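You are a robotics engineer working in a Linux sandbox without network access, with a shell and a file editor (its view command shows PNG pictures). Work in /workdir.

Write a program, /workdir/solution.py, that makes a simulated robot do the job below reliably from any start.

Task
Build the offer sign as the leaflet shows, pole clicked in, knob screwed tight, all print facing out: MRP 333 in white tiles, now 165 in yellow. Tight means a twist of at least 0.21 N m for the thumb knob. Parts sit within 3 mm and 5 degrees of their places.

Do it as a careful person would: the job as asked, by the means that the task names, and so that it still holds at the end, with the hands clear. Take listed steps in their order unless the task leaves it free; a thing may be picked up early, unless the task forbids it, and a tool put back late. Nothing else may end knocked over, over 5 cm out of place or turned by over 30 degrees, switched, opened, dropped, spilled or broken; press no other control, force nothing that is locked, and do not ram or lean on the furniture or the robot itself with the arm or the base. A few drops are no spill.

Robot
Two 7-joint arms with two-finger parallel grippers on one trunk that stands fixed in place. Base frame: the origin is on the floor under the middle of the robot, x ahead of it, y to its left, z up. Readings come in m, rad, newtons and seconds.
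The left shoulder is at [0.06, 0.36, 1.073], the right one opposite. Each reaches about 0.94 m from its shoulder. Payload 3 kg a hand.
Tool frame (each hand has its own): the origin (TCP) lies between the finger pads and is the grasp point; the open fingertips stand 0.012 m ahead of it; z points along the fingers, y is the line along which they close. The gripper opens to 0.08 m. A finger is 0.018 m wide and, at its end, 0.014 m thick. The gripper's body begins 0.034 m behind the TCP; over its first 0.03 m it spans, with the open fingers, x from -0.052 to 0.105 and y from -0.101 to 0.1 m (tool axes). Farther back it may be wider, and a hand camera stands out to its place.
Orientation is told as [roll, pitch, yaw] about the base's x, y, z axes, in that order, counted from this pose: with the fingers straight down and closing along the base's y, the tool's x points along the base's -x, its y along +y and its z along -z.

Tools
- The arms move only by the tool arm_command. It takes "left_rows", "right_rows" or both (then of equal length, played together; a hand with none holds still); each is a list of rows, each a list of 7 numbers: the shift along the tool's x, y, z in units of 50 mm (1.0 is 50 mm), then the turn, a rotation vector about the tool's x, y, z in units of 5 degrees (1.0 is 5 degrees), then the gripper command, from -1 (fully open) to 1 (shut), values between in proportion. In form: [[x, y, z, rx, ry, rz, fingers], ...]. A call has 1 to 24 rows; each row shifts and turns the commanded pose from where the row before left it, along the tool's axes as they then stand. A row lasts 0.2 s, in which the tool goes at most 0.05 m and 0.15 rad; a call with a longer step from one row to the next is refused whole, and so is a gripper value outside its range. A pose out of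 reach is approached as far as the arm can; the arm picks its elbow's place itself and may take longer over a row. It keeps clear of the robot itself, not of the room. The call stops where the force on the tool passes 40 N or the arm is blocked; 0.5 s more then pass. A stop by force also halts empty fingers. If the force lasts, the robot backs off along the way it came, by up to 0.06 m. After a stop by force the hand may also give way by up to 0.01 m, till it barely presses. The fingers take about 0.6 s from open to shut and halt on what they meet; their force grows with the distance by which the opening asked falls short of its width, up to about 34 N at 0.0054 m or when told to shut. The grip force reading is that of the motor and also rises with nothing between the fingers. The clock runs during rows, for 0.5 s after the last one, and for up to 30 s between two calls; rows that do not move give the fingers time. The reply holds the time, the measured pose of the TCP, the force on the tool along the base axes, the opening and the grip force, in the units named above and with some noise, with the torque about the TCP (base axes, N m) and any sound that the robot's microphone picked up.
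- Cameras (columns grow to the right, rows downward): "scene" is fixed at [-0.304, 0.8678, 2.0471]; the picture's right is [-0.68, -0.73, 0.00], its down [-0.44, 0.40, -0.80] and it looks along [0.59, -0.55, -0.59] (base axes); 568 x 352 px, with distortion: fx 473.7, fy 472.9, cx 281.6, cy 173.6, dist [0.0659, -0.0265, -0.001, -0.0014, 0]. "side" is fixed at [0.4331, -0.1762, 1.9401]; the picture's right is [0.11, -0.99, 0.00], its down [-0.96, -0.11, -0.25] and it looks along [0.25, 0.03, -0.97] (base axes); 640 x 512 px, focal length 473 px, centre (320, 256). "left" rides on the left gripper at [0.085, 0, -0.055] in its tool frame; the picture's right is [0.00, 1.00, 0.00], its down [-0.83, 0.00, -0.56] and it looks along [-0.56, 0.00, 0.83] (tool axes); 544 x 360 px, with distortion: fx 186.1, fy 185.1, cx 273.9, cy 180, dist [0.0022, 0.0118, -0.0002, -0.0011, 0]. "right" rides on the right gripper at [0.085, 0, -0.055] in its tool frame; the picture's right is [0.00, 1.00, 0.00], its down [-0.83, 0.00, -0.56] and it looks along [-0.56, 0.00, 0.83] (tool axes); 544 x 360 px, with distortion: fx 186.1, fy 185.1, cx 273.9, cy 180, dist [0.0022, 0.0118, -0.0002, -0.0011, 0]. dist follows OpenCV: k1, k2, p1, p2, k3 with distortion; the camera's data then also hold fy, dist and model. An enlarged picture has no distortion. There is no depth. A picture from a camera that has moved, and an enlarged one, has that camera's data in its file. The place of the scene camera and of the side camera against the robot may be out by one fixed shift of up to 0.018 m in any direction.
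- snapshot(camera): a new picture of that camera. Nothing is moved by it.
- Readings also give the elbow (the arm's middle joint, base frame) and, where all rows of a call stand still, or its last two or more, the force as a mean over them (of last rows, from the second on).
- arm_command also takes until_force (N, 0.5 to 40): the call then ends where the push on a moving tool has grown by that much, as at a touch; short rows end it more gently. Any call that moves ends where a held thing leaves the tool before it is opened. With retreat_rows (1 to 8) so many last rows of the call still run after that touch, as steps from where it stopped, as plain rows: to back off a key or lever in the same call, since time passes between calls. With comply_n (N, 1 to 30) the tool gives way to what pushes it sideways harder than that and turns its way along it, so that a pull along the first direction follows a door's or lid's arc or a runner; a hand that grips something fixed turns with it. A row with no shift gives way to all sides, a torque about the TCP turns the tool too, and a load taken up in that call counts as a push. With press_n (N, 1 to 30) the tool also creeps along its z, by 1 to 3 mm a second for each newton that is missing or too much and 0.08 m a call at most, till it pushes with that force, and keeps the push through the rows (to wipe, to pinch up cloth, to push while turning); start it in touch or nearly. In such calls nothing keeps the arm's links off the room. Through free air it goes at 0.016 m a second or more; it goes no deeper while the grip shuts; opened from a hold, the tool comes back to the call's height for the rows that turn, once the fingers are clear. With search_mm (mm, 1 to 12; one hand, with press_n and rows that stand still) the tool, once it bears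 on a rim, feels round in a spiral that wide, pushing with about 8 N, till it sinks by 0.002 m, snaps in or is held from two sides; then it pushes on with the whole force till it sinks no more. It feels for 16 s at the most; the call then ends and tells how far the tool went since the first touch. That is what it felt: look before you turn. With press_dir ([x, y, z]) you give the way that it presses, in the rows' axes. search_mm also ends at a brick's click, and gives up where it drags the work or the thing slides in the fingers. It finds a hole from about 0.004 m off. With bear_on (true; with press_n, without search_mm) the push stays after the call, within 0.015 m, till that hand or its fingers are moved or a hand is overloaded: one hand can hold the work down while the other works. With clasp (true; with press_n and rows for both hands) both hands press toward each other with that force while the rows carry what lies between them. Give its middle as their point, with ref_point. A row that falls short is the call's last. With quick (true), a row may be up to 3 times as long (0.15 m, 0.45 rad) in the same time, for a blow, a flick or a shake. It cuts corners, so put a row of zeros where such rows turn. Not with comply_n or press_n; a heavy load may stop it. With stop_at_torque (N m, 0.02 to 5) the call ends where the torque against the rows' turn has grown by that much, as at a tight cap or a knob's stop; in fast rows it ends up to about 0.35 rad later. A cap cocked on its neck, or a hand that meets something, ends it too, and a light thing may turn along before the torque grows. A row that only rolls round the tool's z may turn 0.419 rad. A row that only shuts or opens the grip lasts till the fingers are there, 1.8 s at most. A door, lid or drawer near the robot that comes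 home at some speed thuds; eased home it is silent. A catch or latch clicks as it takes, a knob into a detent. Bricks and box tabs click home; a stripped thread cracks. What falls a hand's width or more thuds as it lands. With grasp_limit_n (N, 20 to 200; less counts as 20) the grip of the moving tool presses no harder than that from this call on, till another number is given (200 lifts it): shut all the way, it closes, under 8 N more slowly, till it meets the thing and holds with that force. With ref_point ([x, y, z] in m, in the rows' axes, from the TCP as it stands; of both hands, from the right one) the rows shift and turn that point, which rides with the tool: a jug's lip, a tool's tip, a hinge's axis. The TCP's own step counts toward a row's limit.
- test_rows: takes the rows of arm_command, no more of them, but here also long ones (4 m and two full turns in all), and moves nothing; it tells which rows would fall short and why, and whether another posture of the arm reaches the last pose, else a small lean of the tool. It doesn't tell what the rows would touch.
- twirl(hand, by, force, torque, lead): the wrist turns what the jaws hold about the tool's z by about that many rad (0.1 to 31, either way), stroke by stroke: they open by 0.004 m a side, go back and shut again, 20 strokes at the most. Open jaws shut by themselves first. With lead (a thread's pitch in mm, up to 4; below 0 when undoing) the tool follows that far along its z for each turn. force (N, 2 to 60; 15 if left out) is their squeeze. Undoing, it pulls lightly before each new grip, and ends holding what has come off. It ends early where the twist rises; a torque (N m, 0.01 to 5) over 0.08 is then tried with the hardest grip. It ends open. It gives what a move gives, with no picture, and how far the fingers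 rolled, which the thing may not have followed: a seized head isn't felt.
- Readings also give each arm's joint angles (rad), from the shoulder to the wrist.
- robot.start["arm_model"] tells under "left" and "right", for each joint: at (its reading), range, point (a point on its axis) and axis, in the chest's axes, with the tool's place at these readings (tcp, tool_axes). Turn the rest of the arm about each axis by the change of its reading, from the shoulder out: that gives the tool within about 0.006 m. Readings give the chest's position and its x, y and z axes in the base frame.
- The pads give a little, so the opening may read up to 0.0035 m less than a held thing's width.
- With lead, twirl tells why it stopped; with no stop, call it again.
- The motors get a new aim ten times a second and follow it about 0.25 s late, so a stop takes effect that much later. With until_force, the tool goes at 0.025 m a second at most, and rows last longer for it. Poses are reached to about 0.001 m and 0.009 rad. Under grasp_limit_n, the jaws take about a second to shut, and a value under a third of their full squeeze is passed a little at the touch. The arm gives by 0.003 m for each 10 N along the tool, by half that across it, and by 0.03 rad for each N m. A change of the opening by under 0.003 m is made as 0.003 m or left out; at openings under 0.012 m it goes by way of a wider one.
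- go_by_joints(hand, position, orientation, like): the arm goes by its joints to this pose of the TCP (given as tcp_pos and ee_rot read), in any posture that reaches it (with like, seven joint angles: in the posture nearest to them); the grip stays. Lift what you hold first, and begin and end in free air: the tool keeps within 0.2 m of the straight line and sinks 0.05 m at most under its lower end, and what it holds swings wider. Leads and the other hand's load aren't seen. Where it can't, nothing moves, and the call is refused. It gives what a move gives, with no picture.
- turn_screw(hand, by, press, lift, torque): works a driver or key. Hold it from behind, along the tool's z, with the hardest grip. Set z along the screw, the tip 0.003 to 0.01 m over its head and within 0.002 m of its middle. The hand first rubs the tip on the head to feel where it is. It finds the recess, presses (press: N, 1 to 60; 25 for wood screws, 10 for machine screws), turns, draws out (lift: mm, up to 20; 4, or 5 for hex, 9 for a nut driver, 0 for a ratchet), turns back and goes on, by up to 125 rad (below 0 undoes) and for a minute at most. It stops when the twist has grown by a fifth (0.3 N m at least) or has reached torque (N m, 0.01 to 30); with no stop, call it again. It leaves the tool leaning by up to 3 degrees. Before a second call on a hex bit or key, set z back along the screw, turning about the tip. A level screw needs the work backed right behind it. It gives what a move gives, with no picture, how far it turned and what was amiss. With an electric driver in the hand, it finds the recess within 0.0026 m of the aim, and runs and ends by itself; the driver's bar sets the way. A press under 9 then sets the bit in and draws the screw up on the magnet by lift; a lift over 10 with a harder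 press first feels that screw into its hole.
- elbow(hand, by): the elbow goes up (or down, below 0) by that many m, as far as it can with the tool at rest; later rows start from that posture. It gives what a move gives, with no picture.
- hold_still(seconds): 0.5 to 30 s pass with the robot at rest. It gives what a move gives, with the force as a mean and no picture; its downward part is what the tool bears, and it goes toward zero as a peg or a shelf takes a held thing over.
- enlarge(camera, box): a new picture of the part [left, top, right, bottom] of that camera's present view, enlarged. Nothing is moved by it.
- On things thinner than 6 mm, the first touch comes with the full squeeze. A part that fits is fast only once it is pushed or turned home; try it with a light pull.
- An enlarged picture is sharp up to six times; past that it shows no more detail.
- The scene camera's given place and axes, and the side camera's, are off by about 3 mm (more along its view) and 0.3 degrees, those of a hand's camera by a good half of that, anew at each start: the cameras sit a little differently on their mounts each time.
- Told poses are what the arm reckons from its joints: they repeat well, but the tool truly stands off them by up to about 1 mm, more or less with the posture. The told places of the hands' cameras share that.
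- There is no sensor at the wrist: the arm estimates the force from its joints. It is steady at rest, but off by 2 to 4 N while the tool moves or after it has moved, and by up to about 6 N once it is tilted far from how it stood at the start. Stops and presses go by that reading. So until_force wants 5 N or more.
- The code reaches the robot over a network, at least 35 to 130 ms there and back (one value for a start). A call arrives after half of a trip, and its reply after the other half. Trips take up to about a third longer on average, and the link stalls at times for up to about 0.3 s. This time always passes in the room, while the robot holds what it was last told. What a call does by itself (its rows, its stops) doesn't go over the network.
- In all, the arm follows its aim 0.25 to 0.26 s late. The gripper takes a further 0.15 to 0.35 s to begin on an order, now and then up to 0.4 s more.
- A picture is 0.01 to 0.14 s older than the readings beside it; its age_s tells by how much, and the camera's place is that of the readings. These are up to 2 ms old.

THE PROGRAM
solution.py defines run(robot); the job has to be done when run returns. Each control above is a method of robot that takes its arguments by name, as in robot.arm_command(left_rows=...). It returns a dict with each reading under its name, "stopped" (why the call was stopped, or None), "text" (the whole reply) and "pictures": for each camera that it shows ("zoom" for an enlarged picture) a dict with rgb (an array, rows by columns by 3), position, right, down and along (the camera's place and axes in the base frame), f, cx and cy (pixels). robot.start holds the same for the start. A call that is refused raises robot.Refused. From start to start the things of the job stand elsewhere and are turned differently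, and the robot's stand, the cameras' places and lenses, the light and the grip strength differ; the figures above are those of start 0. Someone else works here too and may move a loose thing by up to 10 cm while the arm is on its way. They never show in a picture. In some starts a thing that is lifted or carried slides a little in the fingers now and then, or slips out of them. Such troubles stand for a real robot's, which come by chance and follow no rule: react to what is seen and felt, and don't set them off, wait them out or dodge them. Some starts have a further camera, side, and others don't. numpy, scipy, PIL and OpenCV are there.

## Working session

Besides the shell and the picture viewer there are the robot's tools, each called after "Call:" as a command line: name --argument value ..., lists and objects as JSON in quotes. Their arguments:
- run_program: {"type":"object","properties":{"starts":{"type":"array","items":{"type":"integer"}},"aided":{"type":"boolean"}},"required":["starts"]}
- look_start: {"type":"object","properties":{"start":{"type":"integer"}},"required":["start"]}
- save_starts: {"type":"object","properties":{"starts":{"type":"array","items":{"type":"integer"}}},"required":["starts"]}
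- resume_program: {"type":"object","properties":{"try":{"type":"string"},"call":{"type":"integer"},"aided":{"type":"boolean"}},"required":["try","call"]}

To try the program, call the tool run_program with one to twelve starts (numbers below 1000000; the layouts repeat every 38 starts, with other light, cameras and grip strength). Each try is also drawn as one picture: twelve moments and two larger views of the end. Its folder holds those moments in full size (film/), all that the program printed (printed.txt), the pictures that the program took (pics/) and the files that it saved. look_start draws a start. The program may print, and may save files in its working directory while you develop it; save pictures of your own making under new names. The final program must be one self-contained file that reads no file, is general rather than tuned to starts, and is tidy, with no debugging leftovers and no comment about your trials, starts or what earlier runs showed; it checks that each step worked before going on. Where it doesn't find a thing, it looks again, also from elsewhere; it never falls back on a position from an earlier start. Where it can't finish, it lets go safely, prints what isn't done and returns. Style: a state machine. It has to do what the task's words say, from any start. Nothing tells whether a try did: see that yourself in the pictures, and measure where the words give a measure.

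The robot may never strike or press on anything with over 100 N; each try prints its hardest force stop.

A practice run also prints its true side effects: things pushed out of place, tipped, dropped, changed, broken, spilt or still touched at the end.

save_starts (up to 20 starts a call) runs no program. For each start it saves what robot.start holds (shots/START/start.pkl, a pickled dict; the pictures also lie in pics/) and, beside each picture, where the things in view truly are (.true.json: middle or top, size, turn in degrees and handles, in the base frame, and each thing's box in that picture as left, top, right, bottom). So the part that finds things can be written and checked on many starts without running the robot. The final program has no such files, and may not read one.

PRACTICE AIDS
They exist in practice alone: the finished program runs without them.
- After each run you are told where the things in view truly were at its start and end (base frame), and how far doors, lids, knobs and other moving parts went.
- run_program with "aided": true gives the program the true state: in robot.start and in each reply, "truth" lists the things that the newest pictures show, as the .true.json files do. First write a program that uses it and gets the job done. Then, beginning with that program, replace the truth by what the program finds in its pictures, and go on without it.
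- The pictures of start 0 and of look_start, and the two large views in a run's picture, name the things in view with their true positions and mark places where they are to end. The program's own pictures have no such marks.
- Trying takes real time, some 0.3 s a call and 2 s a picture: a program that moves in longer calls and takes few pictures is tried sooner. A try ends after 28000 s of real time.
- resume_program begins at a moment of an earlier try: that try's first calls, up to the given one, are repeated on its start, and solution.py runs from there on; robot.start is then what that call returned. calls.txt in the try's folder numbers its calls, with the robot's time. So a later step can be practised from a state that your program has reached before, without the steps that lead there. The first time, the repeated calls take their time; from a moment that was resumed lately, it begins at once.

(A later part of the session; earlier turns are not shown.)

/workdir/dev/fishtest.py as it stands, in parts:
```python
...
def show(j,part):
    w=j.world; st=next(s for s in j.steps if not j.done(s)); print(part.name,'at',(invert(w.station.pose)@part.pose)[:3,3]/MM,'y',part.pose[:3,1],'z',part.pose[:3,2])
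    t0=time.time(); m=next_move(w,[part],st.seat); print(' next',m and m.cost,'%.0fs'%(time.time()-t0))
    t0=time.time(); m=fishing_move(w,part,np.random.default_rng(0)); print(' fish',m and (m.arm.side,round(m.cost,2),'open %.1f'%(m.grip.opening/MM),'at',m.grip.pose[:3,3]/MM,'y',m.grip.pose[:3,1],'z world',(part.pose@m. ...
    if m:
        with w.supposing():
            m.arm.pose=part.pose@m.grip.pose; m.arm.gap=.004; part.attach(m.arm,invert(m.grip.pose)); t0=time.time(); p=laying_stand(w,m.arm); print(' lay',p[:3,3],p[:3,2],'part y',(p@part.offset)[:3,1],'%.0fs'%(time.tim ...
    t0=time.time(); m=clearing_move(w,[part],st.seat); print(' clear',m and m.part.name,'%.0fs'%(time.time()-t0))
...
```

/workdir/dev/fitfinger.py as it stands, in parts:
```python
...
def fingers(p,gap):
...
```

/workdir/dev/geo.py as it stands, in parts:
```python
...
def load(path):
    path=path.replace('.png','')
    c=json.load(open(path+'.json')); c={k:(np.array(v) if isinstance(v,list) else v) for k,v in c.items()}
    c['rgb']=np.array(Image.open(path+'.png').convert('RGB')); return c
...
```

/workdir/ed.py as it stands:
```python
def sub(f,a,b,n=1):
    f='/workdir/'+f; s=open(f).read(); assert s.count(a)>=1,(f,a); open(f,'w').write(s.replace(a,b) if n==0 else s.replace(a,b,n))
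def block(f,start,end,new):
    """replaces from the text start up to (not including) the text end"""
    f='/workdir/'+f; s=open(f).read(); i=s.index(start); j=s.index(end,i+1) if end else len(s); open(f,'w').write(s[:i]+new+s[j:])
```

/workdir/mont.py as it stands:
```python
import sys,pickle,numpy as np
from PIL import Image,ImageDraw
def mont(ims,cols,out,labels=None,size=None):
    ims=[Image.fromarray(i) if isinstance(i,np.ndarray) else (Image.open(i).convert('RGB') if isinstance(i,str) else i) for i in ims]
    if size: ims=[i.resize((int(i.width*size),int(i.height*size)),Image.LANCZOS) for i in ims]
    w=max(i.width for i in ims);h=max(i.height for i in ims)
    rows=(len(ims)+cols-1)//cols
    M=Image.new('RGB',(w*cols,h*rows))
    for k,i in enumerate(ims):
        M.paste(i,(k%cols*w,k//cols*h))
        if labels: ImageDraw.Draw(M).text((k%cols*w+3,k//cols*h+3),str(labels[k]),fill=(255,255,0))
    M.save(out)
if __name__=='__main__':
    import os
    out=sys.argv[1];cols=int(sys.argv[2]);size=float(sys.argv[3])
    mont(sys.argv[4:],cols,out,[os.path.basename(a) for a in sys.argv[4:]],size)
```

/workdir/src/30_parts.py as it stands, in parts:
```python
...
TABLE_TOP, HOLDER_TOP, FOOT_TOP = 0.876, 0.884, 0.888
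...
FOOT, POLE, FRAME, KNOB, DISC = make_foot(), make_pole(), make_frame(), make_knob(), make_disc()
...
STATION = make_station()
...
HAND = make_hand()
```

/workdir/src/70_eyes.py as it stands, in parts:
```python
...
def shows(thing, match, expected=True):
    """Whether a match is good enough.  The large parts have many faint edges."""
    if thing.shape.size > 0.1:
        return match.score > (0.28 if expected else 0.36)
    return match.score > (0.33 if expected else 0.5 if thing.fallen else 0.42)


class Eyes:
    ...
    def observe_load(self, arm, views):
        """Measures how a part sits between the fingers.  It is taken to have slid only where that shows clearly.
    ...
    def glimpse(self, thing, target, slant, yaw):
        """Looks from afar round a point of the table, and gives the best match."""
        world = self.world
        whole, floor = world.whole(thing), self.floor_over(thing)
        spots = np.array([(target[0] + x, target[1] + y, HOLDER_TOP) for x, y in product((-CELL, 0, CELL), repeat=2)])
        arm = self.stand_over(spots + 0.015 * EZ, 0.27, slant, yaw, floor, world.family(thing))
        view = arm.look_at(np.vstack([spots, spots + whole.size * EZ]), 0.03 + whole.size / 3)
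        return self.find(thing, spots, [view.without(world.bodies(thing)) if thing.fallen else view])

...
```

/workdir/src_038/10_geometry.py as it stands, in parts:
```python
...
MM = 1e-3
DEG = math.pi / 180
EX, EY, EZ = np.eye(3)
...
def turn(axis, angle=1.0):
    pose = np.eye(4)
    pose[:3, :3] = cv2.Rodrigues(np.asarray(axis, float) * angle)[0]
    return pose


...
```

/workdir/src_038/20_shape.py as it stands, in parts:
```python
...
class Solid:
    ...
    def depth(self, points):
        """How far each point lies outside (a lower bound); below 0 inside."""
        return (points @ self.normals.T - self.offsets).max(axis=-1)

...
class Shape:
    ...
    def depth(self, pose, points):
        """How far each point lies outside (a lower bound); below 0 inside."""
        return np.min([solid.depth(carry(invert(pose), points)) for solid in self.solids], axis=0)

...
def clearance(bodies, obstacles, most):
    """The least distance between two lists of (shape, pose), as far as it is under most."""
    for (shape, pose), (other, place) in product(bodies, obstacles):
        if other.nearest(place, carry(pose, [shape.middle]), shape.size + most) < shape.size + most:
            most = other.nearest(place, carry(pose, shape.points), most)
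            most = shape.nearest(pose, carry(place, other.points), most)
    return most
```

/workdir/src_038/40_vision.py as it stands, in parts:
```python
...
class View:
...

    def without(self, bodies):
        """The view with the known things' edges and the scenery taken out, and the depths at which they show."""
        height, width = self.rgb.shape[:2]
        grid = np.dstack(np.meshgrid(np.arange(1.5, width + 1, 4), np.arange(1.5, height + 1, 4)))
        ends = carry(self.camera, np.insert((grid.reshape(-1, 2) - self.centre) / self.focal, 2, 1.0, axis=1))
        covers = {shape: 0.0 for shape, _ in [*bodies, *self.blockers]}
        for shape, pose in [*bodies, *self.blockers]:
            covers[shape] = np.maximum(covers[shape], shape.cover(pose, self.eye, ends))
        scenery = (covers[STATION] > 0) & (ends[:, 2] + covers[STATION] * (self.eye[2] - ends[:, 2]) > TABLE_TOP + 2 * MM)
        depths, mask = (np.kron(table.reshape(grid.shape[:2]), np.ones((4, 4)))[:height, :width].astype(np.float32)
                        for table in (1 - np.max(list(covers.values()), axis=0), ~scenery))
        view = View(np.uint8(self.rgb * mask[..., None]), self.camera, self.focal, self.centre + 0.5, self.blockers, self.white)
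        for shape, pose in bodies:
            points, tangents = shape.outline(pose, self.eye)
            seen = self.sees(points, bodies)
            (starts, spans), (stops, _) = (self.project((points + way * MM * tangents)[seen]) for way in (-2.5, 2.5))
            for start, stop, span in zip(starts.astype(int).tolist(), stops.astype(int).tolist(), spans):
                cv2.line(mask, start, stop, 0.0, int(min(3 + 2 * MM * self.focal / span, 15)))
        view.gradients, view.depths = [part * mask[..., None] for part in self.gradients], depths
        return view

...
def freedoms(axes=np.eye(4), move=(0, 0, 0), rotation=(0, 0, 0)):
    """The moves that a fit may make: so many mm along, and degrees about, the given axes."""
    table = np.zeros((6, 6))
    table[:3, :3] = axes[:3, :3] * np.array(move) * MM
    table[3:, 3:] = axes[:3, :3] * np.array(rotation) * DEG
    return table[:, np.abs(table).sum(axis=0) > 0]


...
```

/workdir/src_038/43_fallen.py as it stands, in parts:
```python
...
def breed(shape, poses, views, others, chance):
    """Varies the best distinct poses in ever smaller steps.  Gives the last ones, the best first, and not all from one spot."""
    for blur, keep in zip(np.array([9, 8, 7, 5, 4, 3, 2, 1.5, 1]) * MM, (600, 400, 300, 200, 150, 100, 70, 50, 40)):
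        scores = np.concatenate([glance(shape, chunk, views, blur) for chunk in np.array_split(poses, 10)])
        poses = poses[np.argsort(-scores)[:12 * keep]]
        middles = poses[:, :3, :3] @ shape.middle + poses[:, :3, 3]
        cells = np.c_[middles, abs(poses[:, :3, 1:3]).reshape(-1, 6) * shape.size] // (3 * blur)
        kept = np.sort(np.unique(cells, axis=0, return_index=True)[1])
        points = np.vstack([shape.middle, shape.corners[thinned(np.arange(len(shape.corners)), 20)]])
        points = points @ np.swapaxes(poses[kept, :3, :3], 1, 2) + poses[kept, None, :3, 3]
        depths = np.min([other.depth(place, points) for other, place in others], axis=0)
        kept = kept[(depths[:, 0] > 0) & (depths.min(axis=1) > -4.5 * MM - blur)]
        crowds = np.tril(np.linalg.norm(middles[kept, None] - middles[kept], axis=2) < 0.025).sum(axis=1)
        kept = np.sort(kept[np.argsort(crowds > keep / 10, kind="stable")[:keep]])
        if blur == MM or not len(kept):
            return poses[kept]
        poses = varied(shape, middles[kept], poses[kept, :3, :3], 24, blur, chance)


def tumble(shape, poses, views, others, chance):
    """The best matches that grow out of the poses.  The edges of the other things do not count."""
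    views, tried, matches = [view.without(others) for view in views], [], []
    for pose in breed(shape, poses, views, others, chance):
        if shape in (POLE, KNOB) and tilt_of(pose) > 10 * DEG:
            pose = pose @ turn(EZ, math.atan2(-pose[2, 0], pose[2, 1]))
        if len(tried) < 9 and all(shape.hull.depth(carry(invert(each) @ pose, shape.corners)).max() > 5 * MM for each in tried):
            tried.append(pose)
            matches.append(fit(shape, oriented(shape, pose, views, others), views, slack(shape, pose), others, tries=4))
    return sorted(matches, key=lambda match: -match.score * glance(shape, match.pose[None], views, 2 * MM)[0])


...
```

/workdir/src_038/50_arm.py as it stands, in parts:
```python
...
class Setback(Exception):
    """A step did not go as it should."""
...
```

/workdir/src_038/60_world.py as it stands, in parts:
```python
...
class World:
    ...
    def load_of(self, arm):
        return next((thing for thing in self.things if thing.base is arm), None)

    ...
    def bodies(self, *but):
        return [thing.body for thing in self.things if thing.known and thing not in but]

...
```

View /workdir/v/m.png

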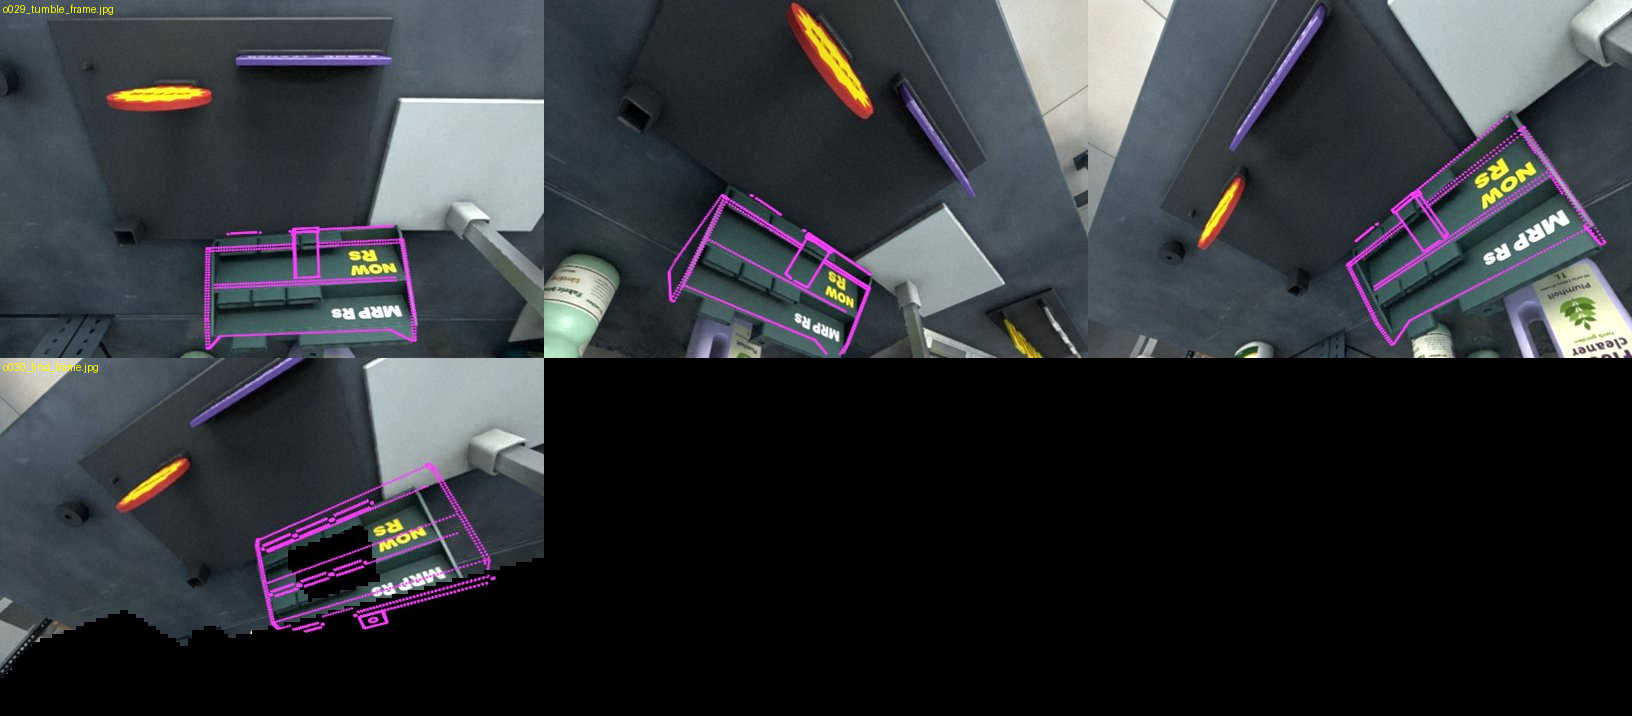

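```bash
cd /workdir && cat src/60_world.py; grep -n "STATION" -A12 src/30_parts.py | head -40; cat dev/finds.py | head -20
```

```text
# ---------------------------------------------------------------------------
# The world as it is believed to be, and free ways through it.
# ---------------------------------------------------------------------------

SAFE_GAP, LOAD_GAP, ARM_GAP, FOREARM_RADIUS = 14 * MM, 20 * MM, 45 * MM, 0.06
MOST_LEGS = 400


class Thing:
    """Something that stands on its own, sits in a seat of another thing, or is held by an arm."""

    def __init__(self, name, shape):
        self.name, self.shape = name, shape
        self.base = self.seat = self.offset = self.digit = None
        self.sure = self.fast = self.fallen = False
        self.misses, self.sightings = 0, []

    @property
    def root(self):
        return self.base.root if isinstance(self.base, Thing) else self

    @property
    def known(self):
        return self.root.offset is not None

    @property
    def pose(self):
        return self.offset if self.base is None else self.base.pose @ self.offset

    @pose.setter
    def pose(self, pose):
        self.offset = pose if self.base is None else invert(self.base.pose) @ pose

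    @property
    def body(self):
        return self.shape, self.pose

    @property
    def corners(self):
        return carry(self.pose, self.shape.corners)

    @property
    def middle(self):
        return carry(self.pose, self.shape.middle)

    @property
    def lift(self):
        """How far it has to be drawn straight up to come free."""
        return (self.seat.entry if self.seat else SLOT_DEPTH * MM if self.shape in CARDS else 8 * MM) + 5 * MM

    def edges_near(self, point, reach):
        """A few points of those edges that are within reach of the point."""
        points = carry(self.pose, self.shape.points)
        return points[thinned(np.flatnonzero(np.linalg.norm(points - point, axis=1) < reach), 30)]

    def doubtful(self, pose):
        """Whether it has seemed to lie there again and again, and could never be picked up."""
        return sum(np.linalg.norm(carry(pose, self.shape.middle) - each) < 0.015 for each in self.sightings) >= 3

    def attach(self, base, offset, seat=None):
        self.base, self.offset, self.seat = base, offset, seat
        self.sure, self.fast = True, False

    def lose(self):
        """Keeps the pose only as a hint of where to look."""
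        self.attach(None, self.pose)
        self.sure, self.fallen = False, True


class Seat:
    """A place on a base for a part of one shape, whose tip enters it so many mm above its end."""

    def __init__(self, base, shape, offset, entry, tip=(0, 0, 0)):
        self.base, self.shape, self.entry, self.tip = base, shape, entry * MM, np.array(tip) * MM
        self.offsets = [offset @ spin for spin in spins_of(shape)]

    @property
    def mouth(self):
        return carry(self.base.pose, carry(self.offsets[0], self.tip) + self.entry * EZ)

    def goal(self, offset):
        """Where the part is to end; a tilt of the base counts only for the place of the mouth."""
        return righted(self.base.pose, self.mouth) @ offset

    def nearest(self, offset):
        return min(self.offsets, key=lambda each: angle_between(each, offset))

    def misfit(self, offset):
        """How far a part with this offset stands beside its seat, above it, and tilted or turned in it."""
        error = invert(self.nearest(offset)) @ offset
        move = carry(error, self.shape.middle) - self.shape.middle
        angle = tilt_of(error) if self.shape is KNOB else angle_between(np.eye(4), error)
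        return math.hypot(*move[:2]), move[2], angle


class World:
    def __init__(self, arms):
        self.arms = arms
        self.station, self.rack = Thing("station", STATION), Thing("tile rack", RACK)
        self.holder, self.foot = Thing("parts holder", HOLDER), Thing("foot", FOOT)
        self.pole, self.frame, self.knob = Thing("pole", POLE), Thing("frame", FRAME), Thing("knob", KNOB)
        self.plate, self.disc = Thing("name plate", PLATE), Thing("disc", DISC)
        self.tiles = [Thing("white tile", WHITE_TILE) for _ in RACK_WHITE]
        self.tiles += [Thing("yellow tile", YELLOW_TILE) for _ in RACK_YELLOW]
        self.things = [self.station, self.rack, self.holder, self.foot, self.pole, self.frame, self.knob,
                       self.plate, self.disc, *self.tiles]
        stored = [(tile, self.rack, place) for tile, place in zip(self.tiles, RACK_WHITE + RACK_YELLOW)]
        stored += [(self.plate, self.holder, HOLDER_PLATE), (self.disc, self.holder, HOLDER_DISC),
                   (self.pole, self.holder, HOLDER_POLE)]
        for part, base, place in stored:
            part.attach(base, at(place), Seat(base, part.shape, at(place), SOCKET_DEPTH if part is self.pole else SLOT_DEPTH))

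    def bare_place(self, shape, pose):
        """A place on the table, as a seat."""
        return Seat(self.station, shape, invert(self.station.pose) @ pose, 0.0)

    def clear_for(self, part, pose, *but):
        """Whether a part at this pose would stand clear of the other things."""
        return clearance([(part.shape, pose)], self.bodies(part, *but), 5 * MM) == 5 * MM

    def set_in(self, part, seat, offset):
        if seat.base is self.station:
            part.attach(None, seat.goal(offset))
            part.fallen = True
        else:
            part.attach(seat.base, seat.offsets[0] if part is self.pole else offset, seat)

    def true_up(self):
        """Takes each part to sit true in its seat.  The foot follows what was last seen of the frame on it."""
        if self.frame.root is self.foot:
            place = carry(self.frame.pose, np.array(KNOB_ON_FRAME) * MM)
            self.foot.pose = standing((*place[:2], self.foot.pose[2, 3]), heading_of(self.frame.pose))
        for thing in self.things:
            if thing.seat:
                thing.offset = thing.seat.nearest(thing.offset)

    @contextmanager
    def supposing(self):
        """Undoes, on leaving, all that was changed in the world."""
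        saved = [dict(vars(thing)) for thing in self.things]
        try:
            yield
        finally:
            for thing, state in zip(self.things, saved):
                vars(thing).update(state)

    def occupant(self, seat):
        return next((thing for thing in self.things if thing.seat is seat), None)

    def load_of(self, arm):
        return next((thing for thing in self.things if thing.base is arm), None)

    def other(self, arm):
        return next(other for other in self.arms if other is not arm)

    def family(self, root):
        return [thing for thing in self.things if thing.root is root]

    def whole(self, root):
        """The shape of a thing together with all that sits in it."""
        shape = Shape()
        for thing in self.family(root):
            pose, link = np.eye(4), thing
            while link is not root:
                pose, link = link.offset @ pose, link.base
            shape.add(thing.shape, pose)
        return shape

    def bodies(self, *but):
        return [thing.body for thing in self.things if thing.known and thing not in but]

    def table_spots(self, rights, backs):
        """Points of the table top, given in m to the right of and behind the middle of the station."""
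        return carry(self.station.pose, [(right, back, 0.0) for right, back in product(rights, backs)])

    def arm_bodies(self, arm, pose, opening, *but):
        load = self.load_of(arm)
        bodies = [(finger_shape(round(opening / MM)), pose), (HAND, pose)]
        return bodies + ([(load.shape, pose @ load.offset)] if load and load not in but else [])

    def lowest(self, arm, pose):
        return min(carry(place, shape.corners)[:, 2].min() for shape, place in self.arm_bodies(arm, pose, arm.gap))

    def room(self, arm, pose, opening, *but, most=SAFE_GAP):
        """The least clearance of the arm and its load at a pose, as far as it is under most."""
        obstacles = self.bodies(self.load_of(arm), *but)
        forearm = arm.forearm(pose)
        least = min([shape.nearest(place, forearm, most + FOREARM_RADIUS) - FOREARM_RADIUS
                     for shape, place in obstacles], default=most)
        return clearance(self.arm_bodies(arm, pose, opening, *but), obstacles, least)

    def leeway(self, arm, pose, opening, most=SAFE_GAP):
        """Like room, but the other arm counts too, and has to be given a wider berth."""
        other = self.other(arm)
        hands = self.arm_bodies(arm, pose, opening), self.arm_bodies(other, other.pose, other.gap)
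        forearms = arm.forearm(pose), other.forearm(other.pose)
        apart = min(ARM_GAP, np.linalg.norm(forearms[0][:, None] - forearms[1], axis=2).min() - 2 * FOREARM_RADIUS)
        for hand, forearm in zip(hands, forearms[::-1]):
            for shape, place in hand:
                apart = shape.nearest(place, forearm, apart + FOREARM_RADIUS) - FOREARM_RADIUS
        return min(self.room(arm, pose, opening, most=most), clearance(*hands, apart) + most - ARM_GAP)

    def risk(self, points):
        """How bad it would be if a part fell from each of these points.

        From higher up it scatters wider, and it is lost beyond the table's edge, out of reach, or under the sign."""
        _, back, height = np.moveaxis(carry(invert(self.station.pose), points), -1, 0)
        losses = [(1.0, back - TABLE_FRONT * MM), (0.7, 0.22 - back)]
        if self.frame.root is self.foot:
            losses.append((0.4, np.linalg.norm((points - self.foot.middle)[..., :2], axis=-1) - 0.05))
        return height + sum(odds * (1 - np.tanh(margin / (0.015 + 0.6 * height))) / 2 for odds, margin in losses)

    def route(self, arm, goal):
        """The poses by which the arm gets to the goal without touching anything."""
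        way = self.load_of(arm) and Passage(self, arm, goal, LOAD_GAP).careful_way()
        passage = Passage(self, arm, goal, SAFE_GAP)
        return way or passage.plain_way() or passage.explored_way()


class Passage:
    """The ways from an arm's pose to a goal that keep a gap to all things, or less of it near their ends."""

    def __init__(self, world, arm, goal, gap):
        self.world, self.arm, self.start, self.goal, self.gap = world, arm, arm.aim, goal, gap
        self.opening, self.known = max(arm.opening, arm.gap), {}
        self.ends = [(pose, world.leeway(arm, pose, self.opening, gap)) for pose in (arm.aim, goal)]
        self.least_spare = min(0.006, arm.spare_reach(arm.aim), arm.spare_reach(goal)) - MM

    def free(self, pose):
        need = min(self.gap, *(room + 0.2 * distance(pose, end) for end, room in self.ends)) - 2 * MM
        return self.arm.spare_reach(pose) > self.least_spare and self.world.leeway(self.arm, pose, self.opening, self.gap) >= need

    def blocked(self, first, second):
        """A share of the straight way between two poses at which it is not free; 0 if there is none."""
        key = first.tobytes() + second.tobytes()
            count = math.ceil(self.arm.length(first, second) / 0.016 + 1e-9)
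            shares = [step / count for step in sorted(range(1, count + 1), key=lambda step: -(step & -step))]
            self.known[key] = next((share for share in shares if not self.free(*self.arm.path(first, second, [share]))), 0)

    def detours(self):
        """The stopping places of some usual ways, the plainest first."""
        arm, ends = self.arm, (self.start, self.goal)
        yield []
        top = max(end[2, 3] for end in ends)
        for back, rise in product((0.0, 0.07, 0.15), (0.0, 0.04, 0.08, 0.13, 0.19)):
            vias = [arm.within_reach(nudged(end, (-back, 0, top + rise - end[2, 3]))) for end in ends]
            yield [via for via, end in zip(vias, ends) if distance(via, end) > 4 * MM]
            if rise and arm.length(*vias) > 0.15:
                halfway = arm.path(*vias, [0.5])[0]
                yield [vias[0], arm.within_reach(nudged(halfway, (-0.12, 0, 0.03))), vias[1]]

    def plain_way(self):
        for vias in self.detours():
            legs = list(zip([self.start, *vias], [*vias, self.goal]))
            if not any(self.blocked(*leg) for leg in (legs[0], *legs[:0:-1])):
                return [*vias, self.goal]
        return None

    def random_stops(self, count):
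        """Free poses round the straight way, between its two ends, and at what share of the way each is turned."""
        arm, chance = self.arm, np.random.default_rng(0)
        shares = np.clip(chance.uniform(-0.25, 1.25, count), 0, 1)
        low, high = sorted((self.start[2, 3], self.goal[2, 3]))
        moves = chance.normal(0, (0.025, 0.008, 0), (count, 3)) * chance.integers(3, size=(count, 1))
        heights = chance.uniform(low - 0.02, high + 0.08, count)
        stops = [(arm.within_reach(nudged(pose, move + (height - pose[2, 3]) * EZ), 0.008), share)
                 for pose, move, height, share in zip(arm.path(self.start, self.goal, shares), moves, heights, shares)]
        return map(np.array, zip((self.start, 0), *(stop for stop in stops if self.free(stop[0])), (self.goal, 1)))

    def careful_way(self):
        """The way on which a fall of the load would do the least harm, or None.

        Legs are checked only along the cheapest way.  One that is blocked takes those that pass close by with it."""
        load, (poses, shares) = self.world.load_of(self.arm), self.random_stops(300)
        middles = (poses @ load.offset @ shift(*load.shape.middle))[:, :3, 3]
        places = np.c_[middles, 0.1 * self.arm.turning(self.start, self.goal) * shares]
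        legs = places - places[:, None]
        lengths = np.linalg.norm(legs, axis=2) + 1e-6
        risks = [self.world.risk(middles[:, None] + legs[..., :3] * share) for share in (0.1, 0.37, 0.63, 0.9)]
        costs = (np.maximum(lengths, 3 * abs(legs[..., 3])) + 0.04) * np.mean(risks, axis=0)
        for _ in range(MOST_LEGS):
            way = cheapest_path(costs)
            leg = next((leg for leg in zip(way, way[1:]) if self.blocked(*poses[list(leg)])), None)
            if not leg:
                return list(poses[way[1:]])
            block = places[leg[0]] + legs[leg] * self.blocked(*poses[list(leg)])
            along = np.clip(np.einsum("ik,ijk->ij", block - places, legs) / lengths ** 2, 0, 1)
            misses = np.linalg.norm((places - block)[:, None] + legs * along[..., None], axis=2)
            costs[misses < min(0.012, 0.3 * np.linalg.norm(places[[0, -1]] - block, axis=1).min())] = costs[leg] = np.inf
        return None

    def explored_way(self):
        """Grows random branches from both ends until two of them meet, and then leaves out what it can."""
        arm, chance, trees = self.arm, np.random.default_rng(0), ([[self.start]], [[self.goal]])
        for side in (0, 1) * 250:
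            branch, other = (tree[chance.integers(len(tree))] for tree in (trees[side], trees[1 - side]))
            step = chance.uniform(0.02, 0.12)
            pose = arm.path(branch[-1], other[-1], [chance.uniform(-step, 4 * step) * chance.integers(2)])[0]
            pose = arm.within_reach(nudged(pose, chance.normal((-0.2, 0, 0.3), 0.6) * step), 0.008)
            if not self.blocked(branch[-1], pose):
                trees[side].append(branch + [pose])
                other = min(trees[1 - side], key=lambda each: arm.length(each[-1], pose))
                if not self.blocked(pose, other[-1]):
                    way = (branch + [pose] + other[::-1])[::1 - 2 * side]
                    for via in way[1:-1]:
                        index = next(index for index, each in enumerate(way) if each is via)
                        if not self.blocked(way[index - 1], way[index + 1]):
                            del way[index]
                    return way[1:]
        raise NoWay(f"the {arm.side} arm has no free way")


def cheapest_path(costs):
    """The cheapest path from the first to the last row of a table of costs; empty if there is none."""
    before, path = dijkstra(costs, indices=0, return_predecessors=True)[1], [len(costs) - 1]
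    while path[0] > 0:
        path.insert(0, before[path[0]])
    return [] if path[0] else path
155:STATION = make_station()
156-TILES = (WHITE_TILE, YELLOW_TILE)
157-CARDS = (*TILES, PLATE, DISC)
158-
159-
160-def spins_of(shape):
161-    """The turns about its z that leave a shape as it is."""
162-    return [turn(EZ, angle * DEG) for angle in range(0, 360, {KNOB: 15, POLE: 90}.get(shape, 360))]
163-
164-
165-@lru_cache(maxsize=None)
166-def ways_to_rest(shape, fallen=True):
167-    """The poses in which a shape may be found on a level top, with its middle over the origin."""
exec(open('/workdir/dev/core.py').read())
def load_find(f):
    d=pickle.load(open(f,'rb')); w=World([]); shapes={t.name:t.shape for t in w.things}
    views=[View(rgb,cam,fo,c,[(finger_shape(80),tool)],white) for rgb,cam,fo,c,white,tool in d['views']]
    others=[(shapes[n],p) for n,p in d['others']]
    return d,views,others
```

```bash
cd /workdir && sed -n 128,220p src/30_parts.py; python3 - <<'E'
import json,glob
import numpy as np
for s in (0,9,22,15,26,5):
    t=json.load(open(glob.glob(f'shots/{s}/pics/*scene*.true.json')[0]))
    t=t if isinstance(t,list) else t.get('things',t)
    print(s,[(x['name'],x.get('centre')) for x in t if any(k in x['name'] for k in('holder','sponge','frame','foot'))])
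E
```

```text
        add_slot(shape, place, width)
    return shape


def make_station():
    """The table and all that stands round the work, about the middle of the tile rack."""
    shape = Shape()
    shape.box((-600, 1200), (TABLE_FRONT, 600), (-60, 0), edges=False)
    shape.box((-600, 1200), (278, 600), (295, 900), edges=False)
    shape.box((-600, 1200), (325, 600), (0, 295), edges=False)
    shape.box((765, 825), (268, 325), (0, 295), edges=False)
    shape.box((885, 1200), (150, 325), (0, 295), edges=False)
    shape.box((435, 545), (152, 238), (0, 33), edges=False)
    shape.box((-475, -365), (150, 325), (0, 295), edges=False)
    shape.box((-800, -560), (40, 325), (0, 295), edges=False)
    leaflet = Shape()
    leaflet.prism([(-108, 0), (97, 0), (60, 266), (25, 266)], 0, -210, 210, edges=False)
    return shape.add(leaflet, at((-57, 200, 0)) @ turn(EZ, 12 * DEG))


STUD = make_stud()
FOOT, POLE, FRAME, KNOB, DISC = make_foot(), make_pole(), make_frame(), make_knob(), make_disc()
WHITE_TILE, YELLOW_TILE = make_card(30, 43, "light"), make_card(40, 61, "yellow")
PLATE = make_card(110, 45, "purple")
RACK = make_holder(145, 50, [(place, 30) for place in RACK_WHITE] + [(place, 40) for place in RACK_YELLOW])
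HOLDER = make_holder(135, 100, [(HOLDER_PLATE, 110), (HOLDER_DISC, 30)])
HOLDER.box((106, 130), (68, 92), (8, 38), edges=False)
STATION = make_station()
TILES = (WHITE_TILE, YELLOW_TILE)
CARDS = (*TILES, PLATE, DISC)


def spins_of(shape):
    """The turns about its z that leave a shape as it is."""
    return [turn(EZ, angle * DEG) for angle in range(0, 360, {KNOB: 15, POLE: 90}.get(shape, 360))]


@lru_cache(maxsize=None)
def ways_to_rest(shape, fallen=True):
    """The poses in which a shape may be found on a level top, with its middle over the origin."""
    all_round = range(0, 360, 15)
    if shape is KNOB:
        ways = [(0, 0), (180, 0), *product([90] * fallen, range(0, 360, 20))]
    elif shape in CARDS:
        ways = product([90, -90], all_round)
    elif shape is POLE:
        ways = [*product([90], all_round), *product([0] * fallen, all_round[:6])]
    else:
        ways = product([0], range(-30, 31, 15) if shape in (RACK, HOLDER) else all_round)
    poses = [standing((0, 0, 0), heading * DEG) @ turn(EX, tumble * DEG) for tumble, heading in ways]
    return [nudged(pose, -np.append(carry(pose, shape.middle)[:2], carry(pose, shape.corners)[:, 2].min()))
            for pose in poses]


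def finger_marks(gap):
    """The edges by which the fingers show in the hand's own camera, in tool axes."""
    shape = Shape(1.5)
    for side in (-1, 1):
        for ends in (((8.82, 9.43, 8.0), (8.82, 9.43, -4.5)), ((8.82, 14.33, 8.0), (8.82, 14.33, -4.5)),
                     ((8.82, 2, 9.3), (8.82, 13, 9.3)), ((8.82, 2, -5.82), (8.82, 8.5, -5.82)),
                     ((-8.82, 2, -5.82), (-8.82, 7, -5.82)), ((7.5, 8, -6.33), (-7.5, 8, -6.33)),
                     ((9, 8.9, -7.7), (9, 17.07, -20)), ((-9, 8.6, -7.5), (-9, 13.06, -16)),
                     ((9, 16.58, -7.7), (9, 24.94, -20))):
            shape.line(*[(x, side * (gap / MM / 2 + y), z) for x, y, z in ends])
    shape.box((-18, 18), (-102, 102), (-105, -34), edges=False)
    return shape


@lru_cache(maxsize=None)
def finger_shape(gap_mm):
    shape = Shape(4.0)
    for side in (-1, 1):
        inner = side * gap_mm / 2
        pad = [(-8.9, -6), (8.9, -6), (8.9, 9.3), (5.5, 12), (-5.5, 12), (-8.9, 9.3)]
        shape.prism(pad, 1, inner, inner + side * 14.3)
        shank = [(8, -6), (15.6, -6), (26.5, -23), (26.5, -34), (10, -34)]
        shape.prism([(inner + side * y, z) for y, z in shank], 0, -9.5, 9.5)
    shape.box((-18, 18), (-102, 102), (-105, -34), edges=False)
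    return shape


def make_hand():
    """The gripper's body with its camera and wrist, in tool axes, and a little air round it."""
    shape = Shape(9.0)
    shape.box((-22, 22), (-106, 106), (-109, -30))
    shape.box((-56, -18), (-20, 20), (-84, -39))
    shape.prism([(67, -41), (110, -41), (110, -83), (28, -104), (18, -81)], 1, -17, 17)
    shape.cylinder((0, 0), 49, -200, -101)
    shape.box((-24, 24), (-88, -40), (-152, -105))
    return shape


HAND = make_hand()
0 [('sign foot', [0.785, -0.107, 0.9]), ('sign frame', [0.814, -0.353, 0.944])]
9 [('sign foot', [0.772, -0.116, 0.9]), ('sign frame', [0.768, -0.366, 0.944])]
22 [('sign foot', [0.709, 0.022, 0.9]), ('sign frame', [0.714, -0.203, 0.944])]
15 [('sign foot', [0.666, 0.04, 0.9]), ('sign frame', [0.714, -0.203, 0.944]), ('sign parts holder', [0.67, -0.225, 0.895])]
26 [('sign foot', [0.761, -0.075, 0.9]), ('sign frame', [0.764, -0.303, 0.944])]
5 [('sign foot', [0.74, -0.008, 0.9]), ('sign frame', [0.763, -0.296, 0.944]), ('sign parts holder', [0.713, -0.31, 0.895]), ('sponge', [0.885, -0.21, 0.892])]
```

```bash
cd /workdir && ls shots/22/pics; python3 mont.py v/m.png 4 0.62 $(for s in 22 9 15 0 26 5 30 35; do ls shots/$s/pics/*scene.png; done)
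```

```text
000_left.json
000_left.png
000_left.true.json
000_right.json
000_right.png
000_right.true.json
000_scene.json
000_scene.png
000_scene.true.json
000_side.json
000_side.png
000_side.true.json
```

View /workdir/v/m.png

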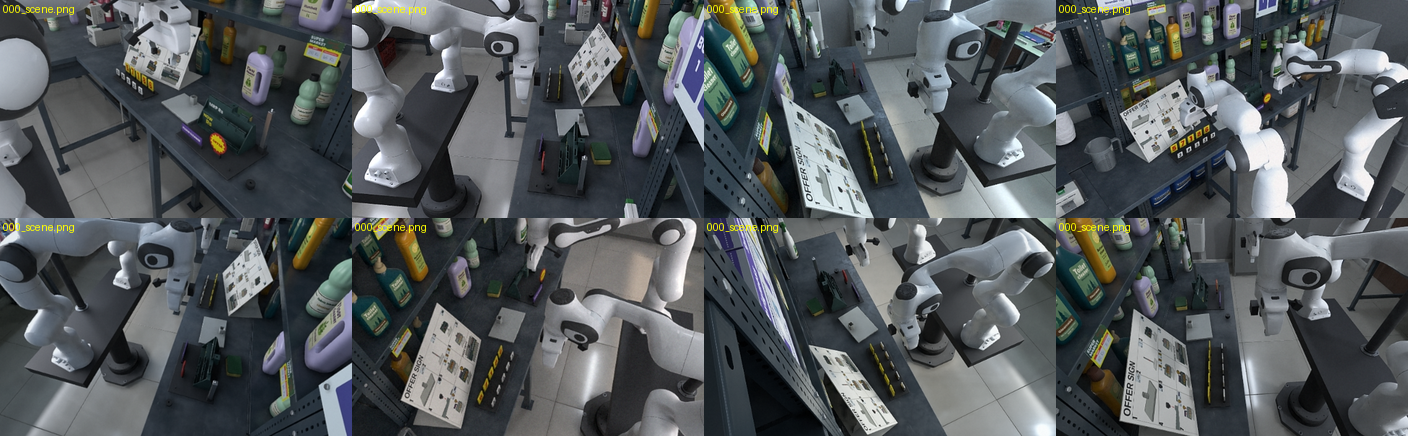

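```bash
cd /workdir
python3 - <<'E'
from ed import *
sub('src/40_vision.py','''    def without(self, bodies):
        """The view with the known things' edges and the scenery taken out, and the depths at which they show."""
''','''    def without(self, bodies, sought):
        """The view with the known things' edges taken out, and the depths at which they show.

        A small part could be mistaken for a bit of the scenery, so for it that is taken out as well."""
''')
sub('src/40_vision.py','''for table in (1 - np.max(list(covers.values()), axis=0), ~scenery))''','''for table in (1 - np.max(list(covers.values()), axis=0), ~scenery | (sought is FRAME)))''')
sub('src/43_fallen.py','view.without(others) for view','view.without(others, shape) for view')
sub('src/70_eyes.py','view.without(world.bodies(thing))','view.without(world.bodies(thing), thing.shape)')
sub('src/43_fallen.py','''        depths = np.min([other.depth(place, points) for other, place in others], axis=0)
''','''        depths = np.min([points[..., 2] - TABLE_TOP if other is STATION else other.depth(place, points)
                         for other, place in others], axis=0)
''')
E
cat dev/core.py; python3 build.py && python3 dev/tumtest.py runs/038_start174/tum0[123].pkl
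```

```text
# loads the src modules into one namespace for offline work
import glob,json,pickle,os
from PIL import Image,ImageDraw
for _f in sorted(glob.glob('/workdir/src/*.py')):
    exec(compile(open(_f).read(),_f,'exec'),globals())
np.set_printoptions(precision=2,suppress=True,linewidth=160)
def cam_of(c):
    T=np.eye(4); T[:3,:3]=Rotation.from_matrix(np.array([c['right'],c['down'],c['along']]).T).as_matrix(); T[:3,3]=c['position']; return T
def loadv(path,C=np.eye(4),**kw):
    path=path.replace('.png','');c=json.load(open(path+'.json'))
    return View(np.array(Image.open(path+'.png').convert('RGB')),cam_of(c)@C,c['f'],(c['cx'],c['cy']),**kw)
def overlay(view,items,k=2,gain=1.0):
    im=cv2.resize(np.clip(view.rgb*float(gain),0,255).astype(np.uint8),None,fx=k,fy=k,interpolation=cv2.INTER_CUBIC)
    for shape,pose in items:
        p,t=shape.outline(pose,view.eye); s=view.sees(p,items)
        for u in view.project(p[s])[0]:
            cv2.circle(im,tuple(int(round(((x+0.5)*k-0.5)*16)) for x in u),int(8*k),(255,60,255),-1,cv2.LINE_AA,4)
    return im
def tool_of(r,h):
    T=np.eye(4); T[:3,:3]=Rotation.from_euler('xyz',r[h+'_ee_rot']).as_matrix()@np.diag([-1.,1,-1]); T[:3,3]=r[h+'_tcp_pos']; return T
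def mount_of(start,h):
    d=pickle.load(open(f'/workdir/shots/{start}/start.pkl','rb'))
    return invert(tool_of(d,h))@cam_of(d['pictures'][h])
def rectify(view,pose,axis,level,us,vs,k=8,gain=1.0,grid=10):
    """picture of the plane coordinate[axis]=level of the pose; us,vs ranges in mm; second axis points up"""
    U,V=np.meshgrid(np.arange(us[0],us[1],1/k),np.arange(vs[1],vs[0],-1/k))
    p=np.insert(np.stack([U,V],-1),axis,level,axis=2)*MM
    px=view.project(carry(pose,p))[0].astype(np.float32)
    im=cv2.remap(np.clip(view.rgb*float(gain),0,255).astype(np.uint8),px,None,cv2.INTER_CUBIC)
    if grid:
        for u in range(int(math.ceil(us[0]/grid))*grid,int(us[1]),grid):
            for v in range(int(math.ceil(vs[0]/grid))*grid,int(vs[1]),grid): cv2.circle(im,(int((u-us[0])*k),int((vs[1]-v)*k)),1,(255,0,255),-1)
            cv2.putText(im,str(u),(int((u-us[0])*k)-8,10),0,.35,(255,255,0))
        for v in range(int(math.ceil(vs[0]/grid))*grid,int(vs[1]),grid): cv2.putText(im,str(v),(0,int((vs[1]-v)*k)+3),0,.35,(255,255,0))
    return im
def use(name):
    exec(compile(open(f'/workdir/dev/{name}.py').read().split('\nif __name__')[0],name,'exec'),globals())
2827 lines
038_start174/tum01.pkl frame [ 806. -143.  943.] off [95. 43.] 0.44(1) 0.44(1) 20s
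038_start174/tum02.pkl frame [ 806. -143.  943.] off [137. 103.] 0.39(1) 0.39(1) 0.39(1) 0.39(1) 0.39(1) 0.38(1) 20s
038_start174/tum03.pkl frame [ 806. -143.  943.] off [ 137. -157.] 0.26(10) 0.20(29) 0.22(26) 19s
```

```bash
cd /workdir && python3 - <<'E'
from ed import *
block('src/70_eyes.py','    def observe_load(self, arm, views):','        if not shows(part, match):\n            raise Setback(f"the {part.name} does not show in the hand")','''    def observe_load(self, arm, views):
        """Measures how a part sits between the fingers.  The more it seems to have swung, the clearer that has to show.

        A view from the side has the last word on how far to its left or right the part is."""
        part, tool = self.world.load_of(arm), arm.pose
        fit_from = partial(fit, part.shape, views=views, others=self.world.bodies(part), pivot=tool[:3, 3])
        play = 2.5 if views[1:] else 0.8
        match = fit_from(part.pose, freedom=freedoms(tool, (play, 0.6, play), (0.6, 1.2, 0.6)))
        best = match.score
        for angle in sorted(range(-84, 85, 7), key=abs):
            swung, doubt = tool @ turn(EY, angle * DEG) @ part.offset, 0.04 + abs(angle) / 400
            if (abs(angle) <= 21 or best < 0.45) and clearance([(part.shape, swung)], [(HAND, tool)], 0.0) > -8 * MM:
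                slid = fit_from(swung, freedom=freedoms(tool, (7, 0.7, 7), (0.7, 4, 0.7)))
                if slid.score - doubt > best:
                    match, best = slid, slid.score - doubt
''')
E
cat ed.py; grep -n "def observe_load" -A26 src/70_eyes.py; grep -n "def clearance" -A16 src/20_shape.py
```

```text
def sub(f,a,b,n=1):
    f='/workdir/'+f; s=open(f).read(); assert s.count(a)>=1,(f,a); open(f,'w').write(s.replace(a,b) if n==0 else s.replace(a,b,n))
def block(f,start,end,new):
    """replaces from the text start up to (not including) the text end"""
    f='/workdir/'+f; s=open(f).read(); i=s.index(start); j=s.index(end,i+1) if end else len(s); open(f,'w').write(s[:i]+new+s[j:])
154:    def observe_load(self, arm, views):
155-        """Measures how a part sits between the fingers.  The more it seems to have swung, the clearer that has to show.
156-
157-        A view from the side has the last word on how far to its left or right the part is."""
158-        part, tool = self.world.load_of(arm), arm.pose
159-        fit_from = partial(fit, part.shape, views=views, others=self.world.bodies(part), pivot=tool[:3, 3])
160-        play = 2.5 if views[1:] else 0.8
161-        match = fit_from(part.pose, freedom=freedoms(tool, (play, 0.6, play), (0.6, 1.2, 0.6)))
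162-        best = match.score
163-        for angle in sorted(range(-84, 85, 7), key=abs):
164-            swung, doubt = tool @ turn(EY, angle * DEG) @ part.offset, 0.04 + abs(angle) / 400
165-            if (abs(angle) <= 21 or best < 0.45) and clearance([(part.shape, swung)], [(HAND, tool)], 0.0) > -8 * MM:
166-                slid = fit_from(swung, freedom=freedoms(tool, (7, 0.7, 7), (0.7, 4, 0.7)))
167-                if slid.score - doubt > best:
168-                    match, best = slid, slid.score - doubt
169-        if not shows(part, match):
170-            raise Setback(f"the {part.name} does not show in the hand")
171-        part.pose = match.pose
172-        for view in views[1:]:
173-            match = fit_from(part.pose, views=[view], freedom=freedoms(view.camera, (2.5, 1.5, 0)))
174-            if match.score > 0.4:
175-                part.pose = nudged(part.pose, view.camera[:3, 0] * (view.camera[:3, 0] @ (match.pose - part.pose)[:3, 3]))
176-
177-    def centre_on_stud(self, views):
178-        """The stud has some play in the frame's hole, so the knob's seat is taken to be where the stud shows."""
179-        frame = self.world.frame
180-        pole = frame.pose @ invert(at(FRAME_ON_POLE))
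167:def clearance(bodies, obstacles, most):
168-    """The least distance between two lists of (shape, pose), as far as it is under most."""
169-    for (shape, pose), (other, place) in product(bodies, obstacles):
170-        if other.nearest(place, carry(pose, [shape.middle]), shape.size + most) < shape.size + most:
171-            most = other.nearest(place, carry(pose, shape.points), most)
172-            most = shape.nearest(pose, carry(place, other.points), most)
173-    return most
```

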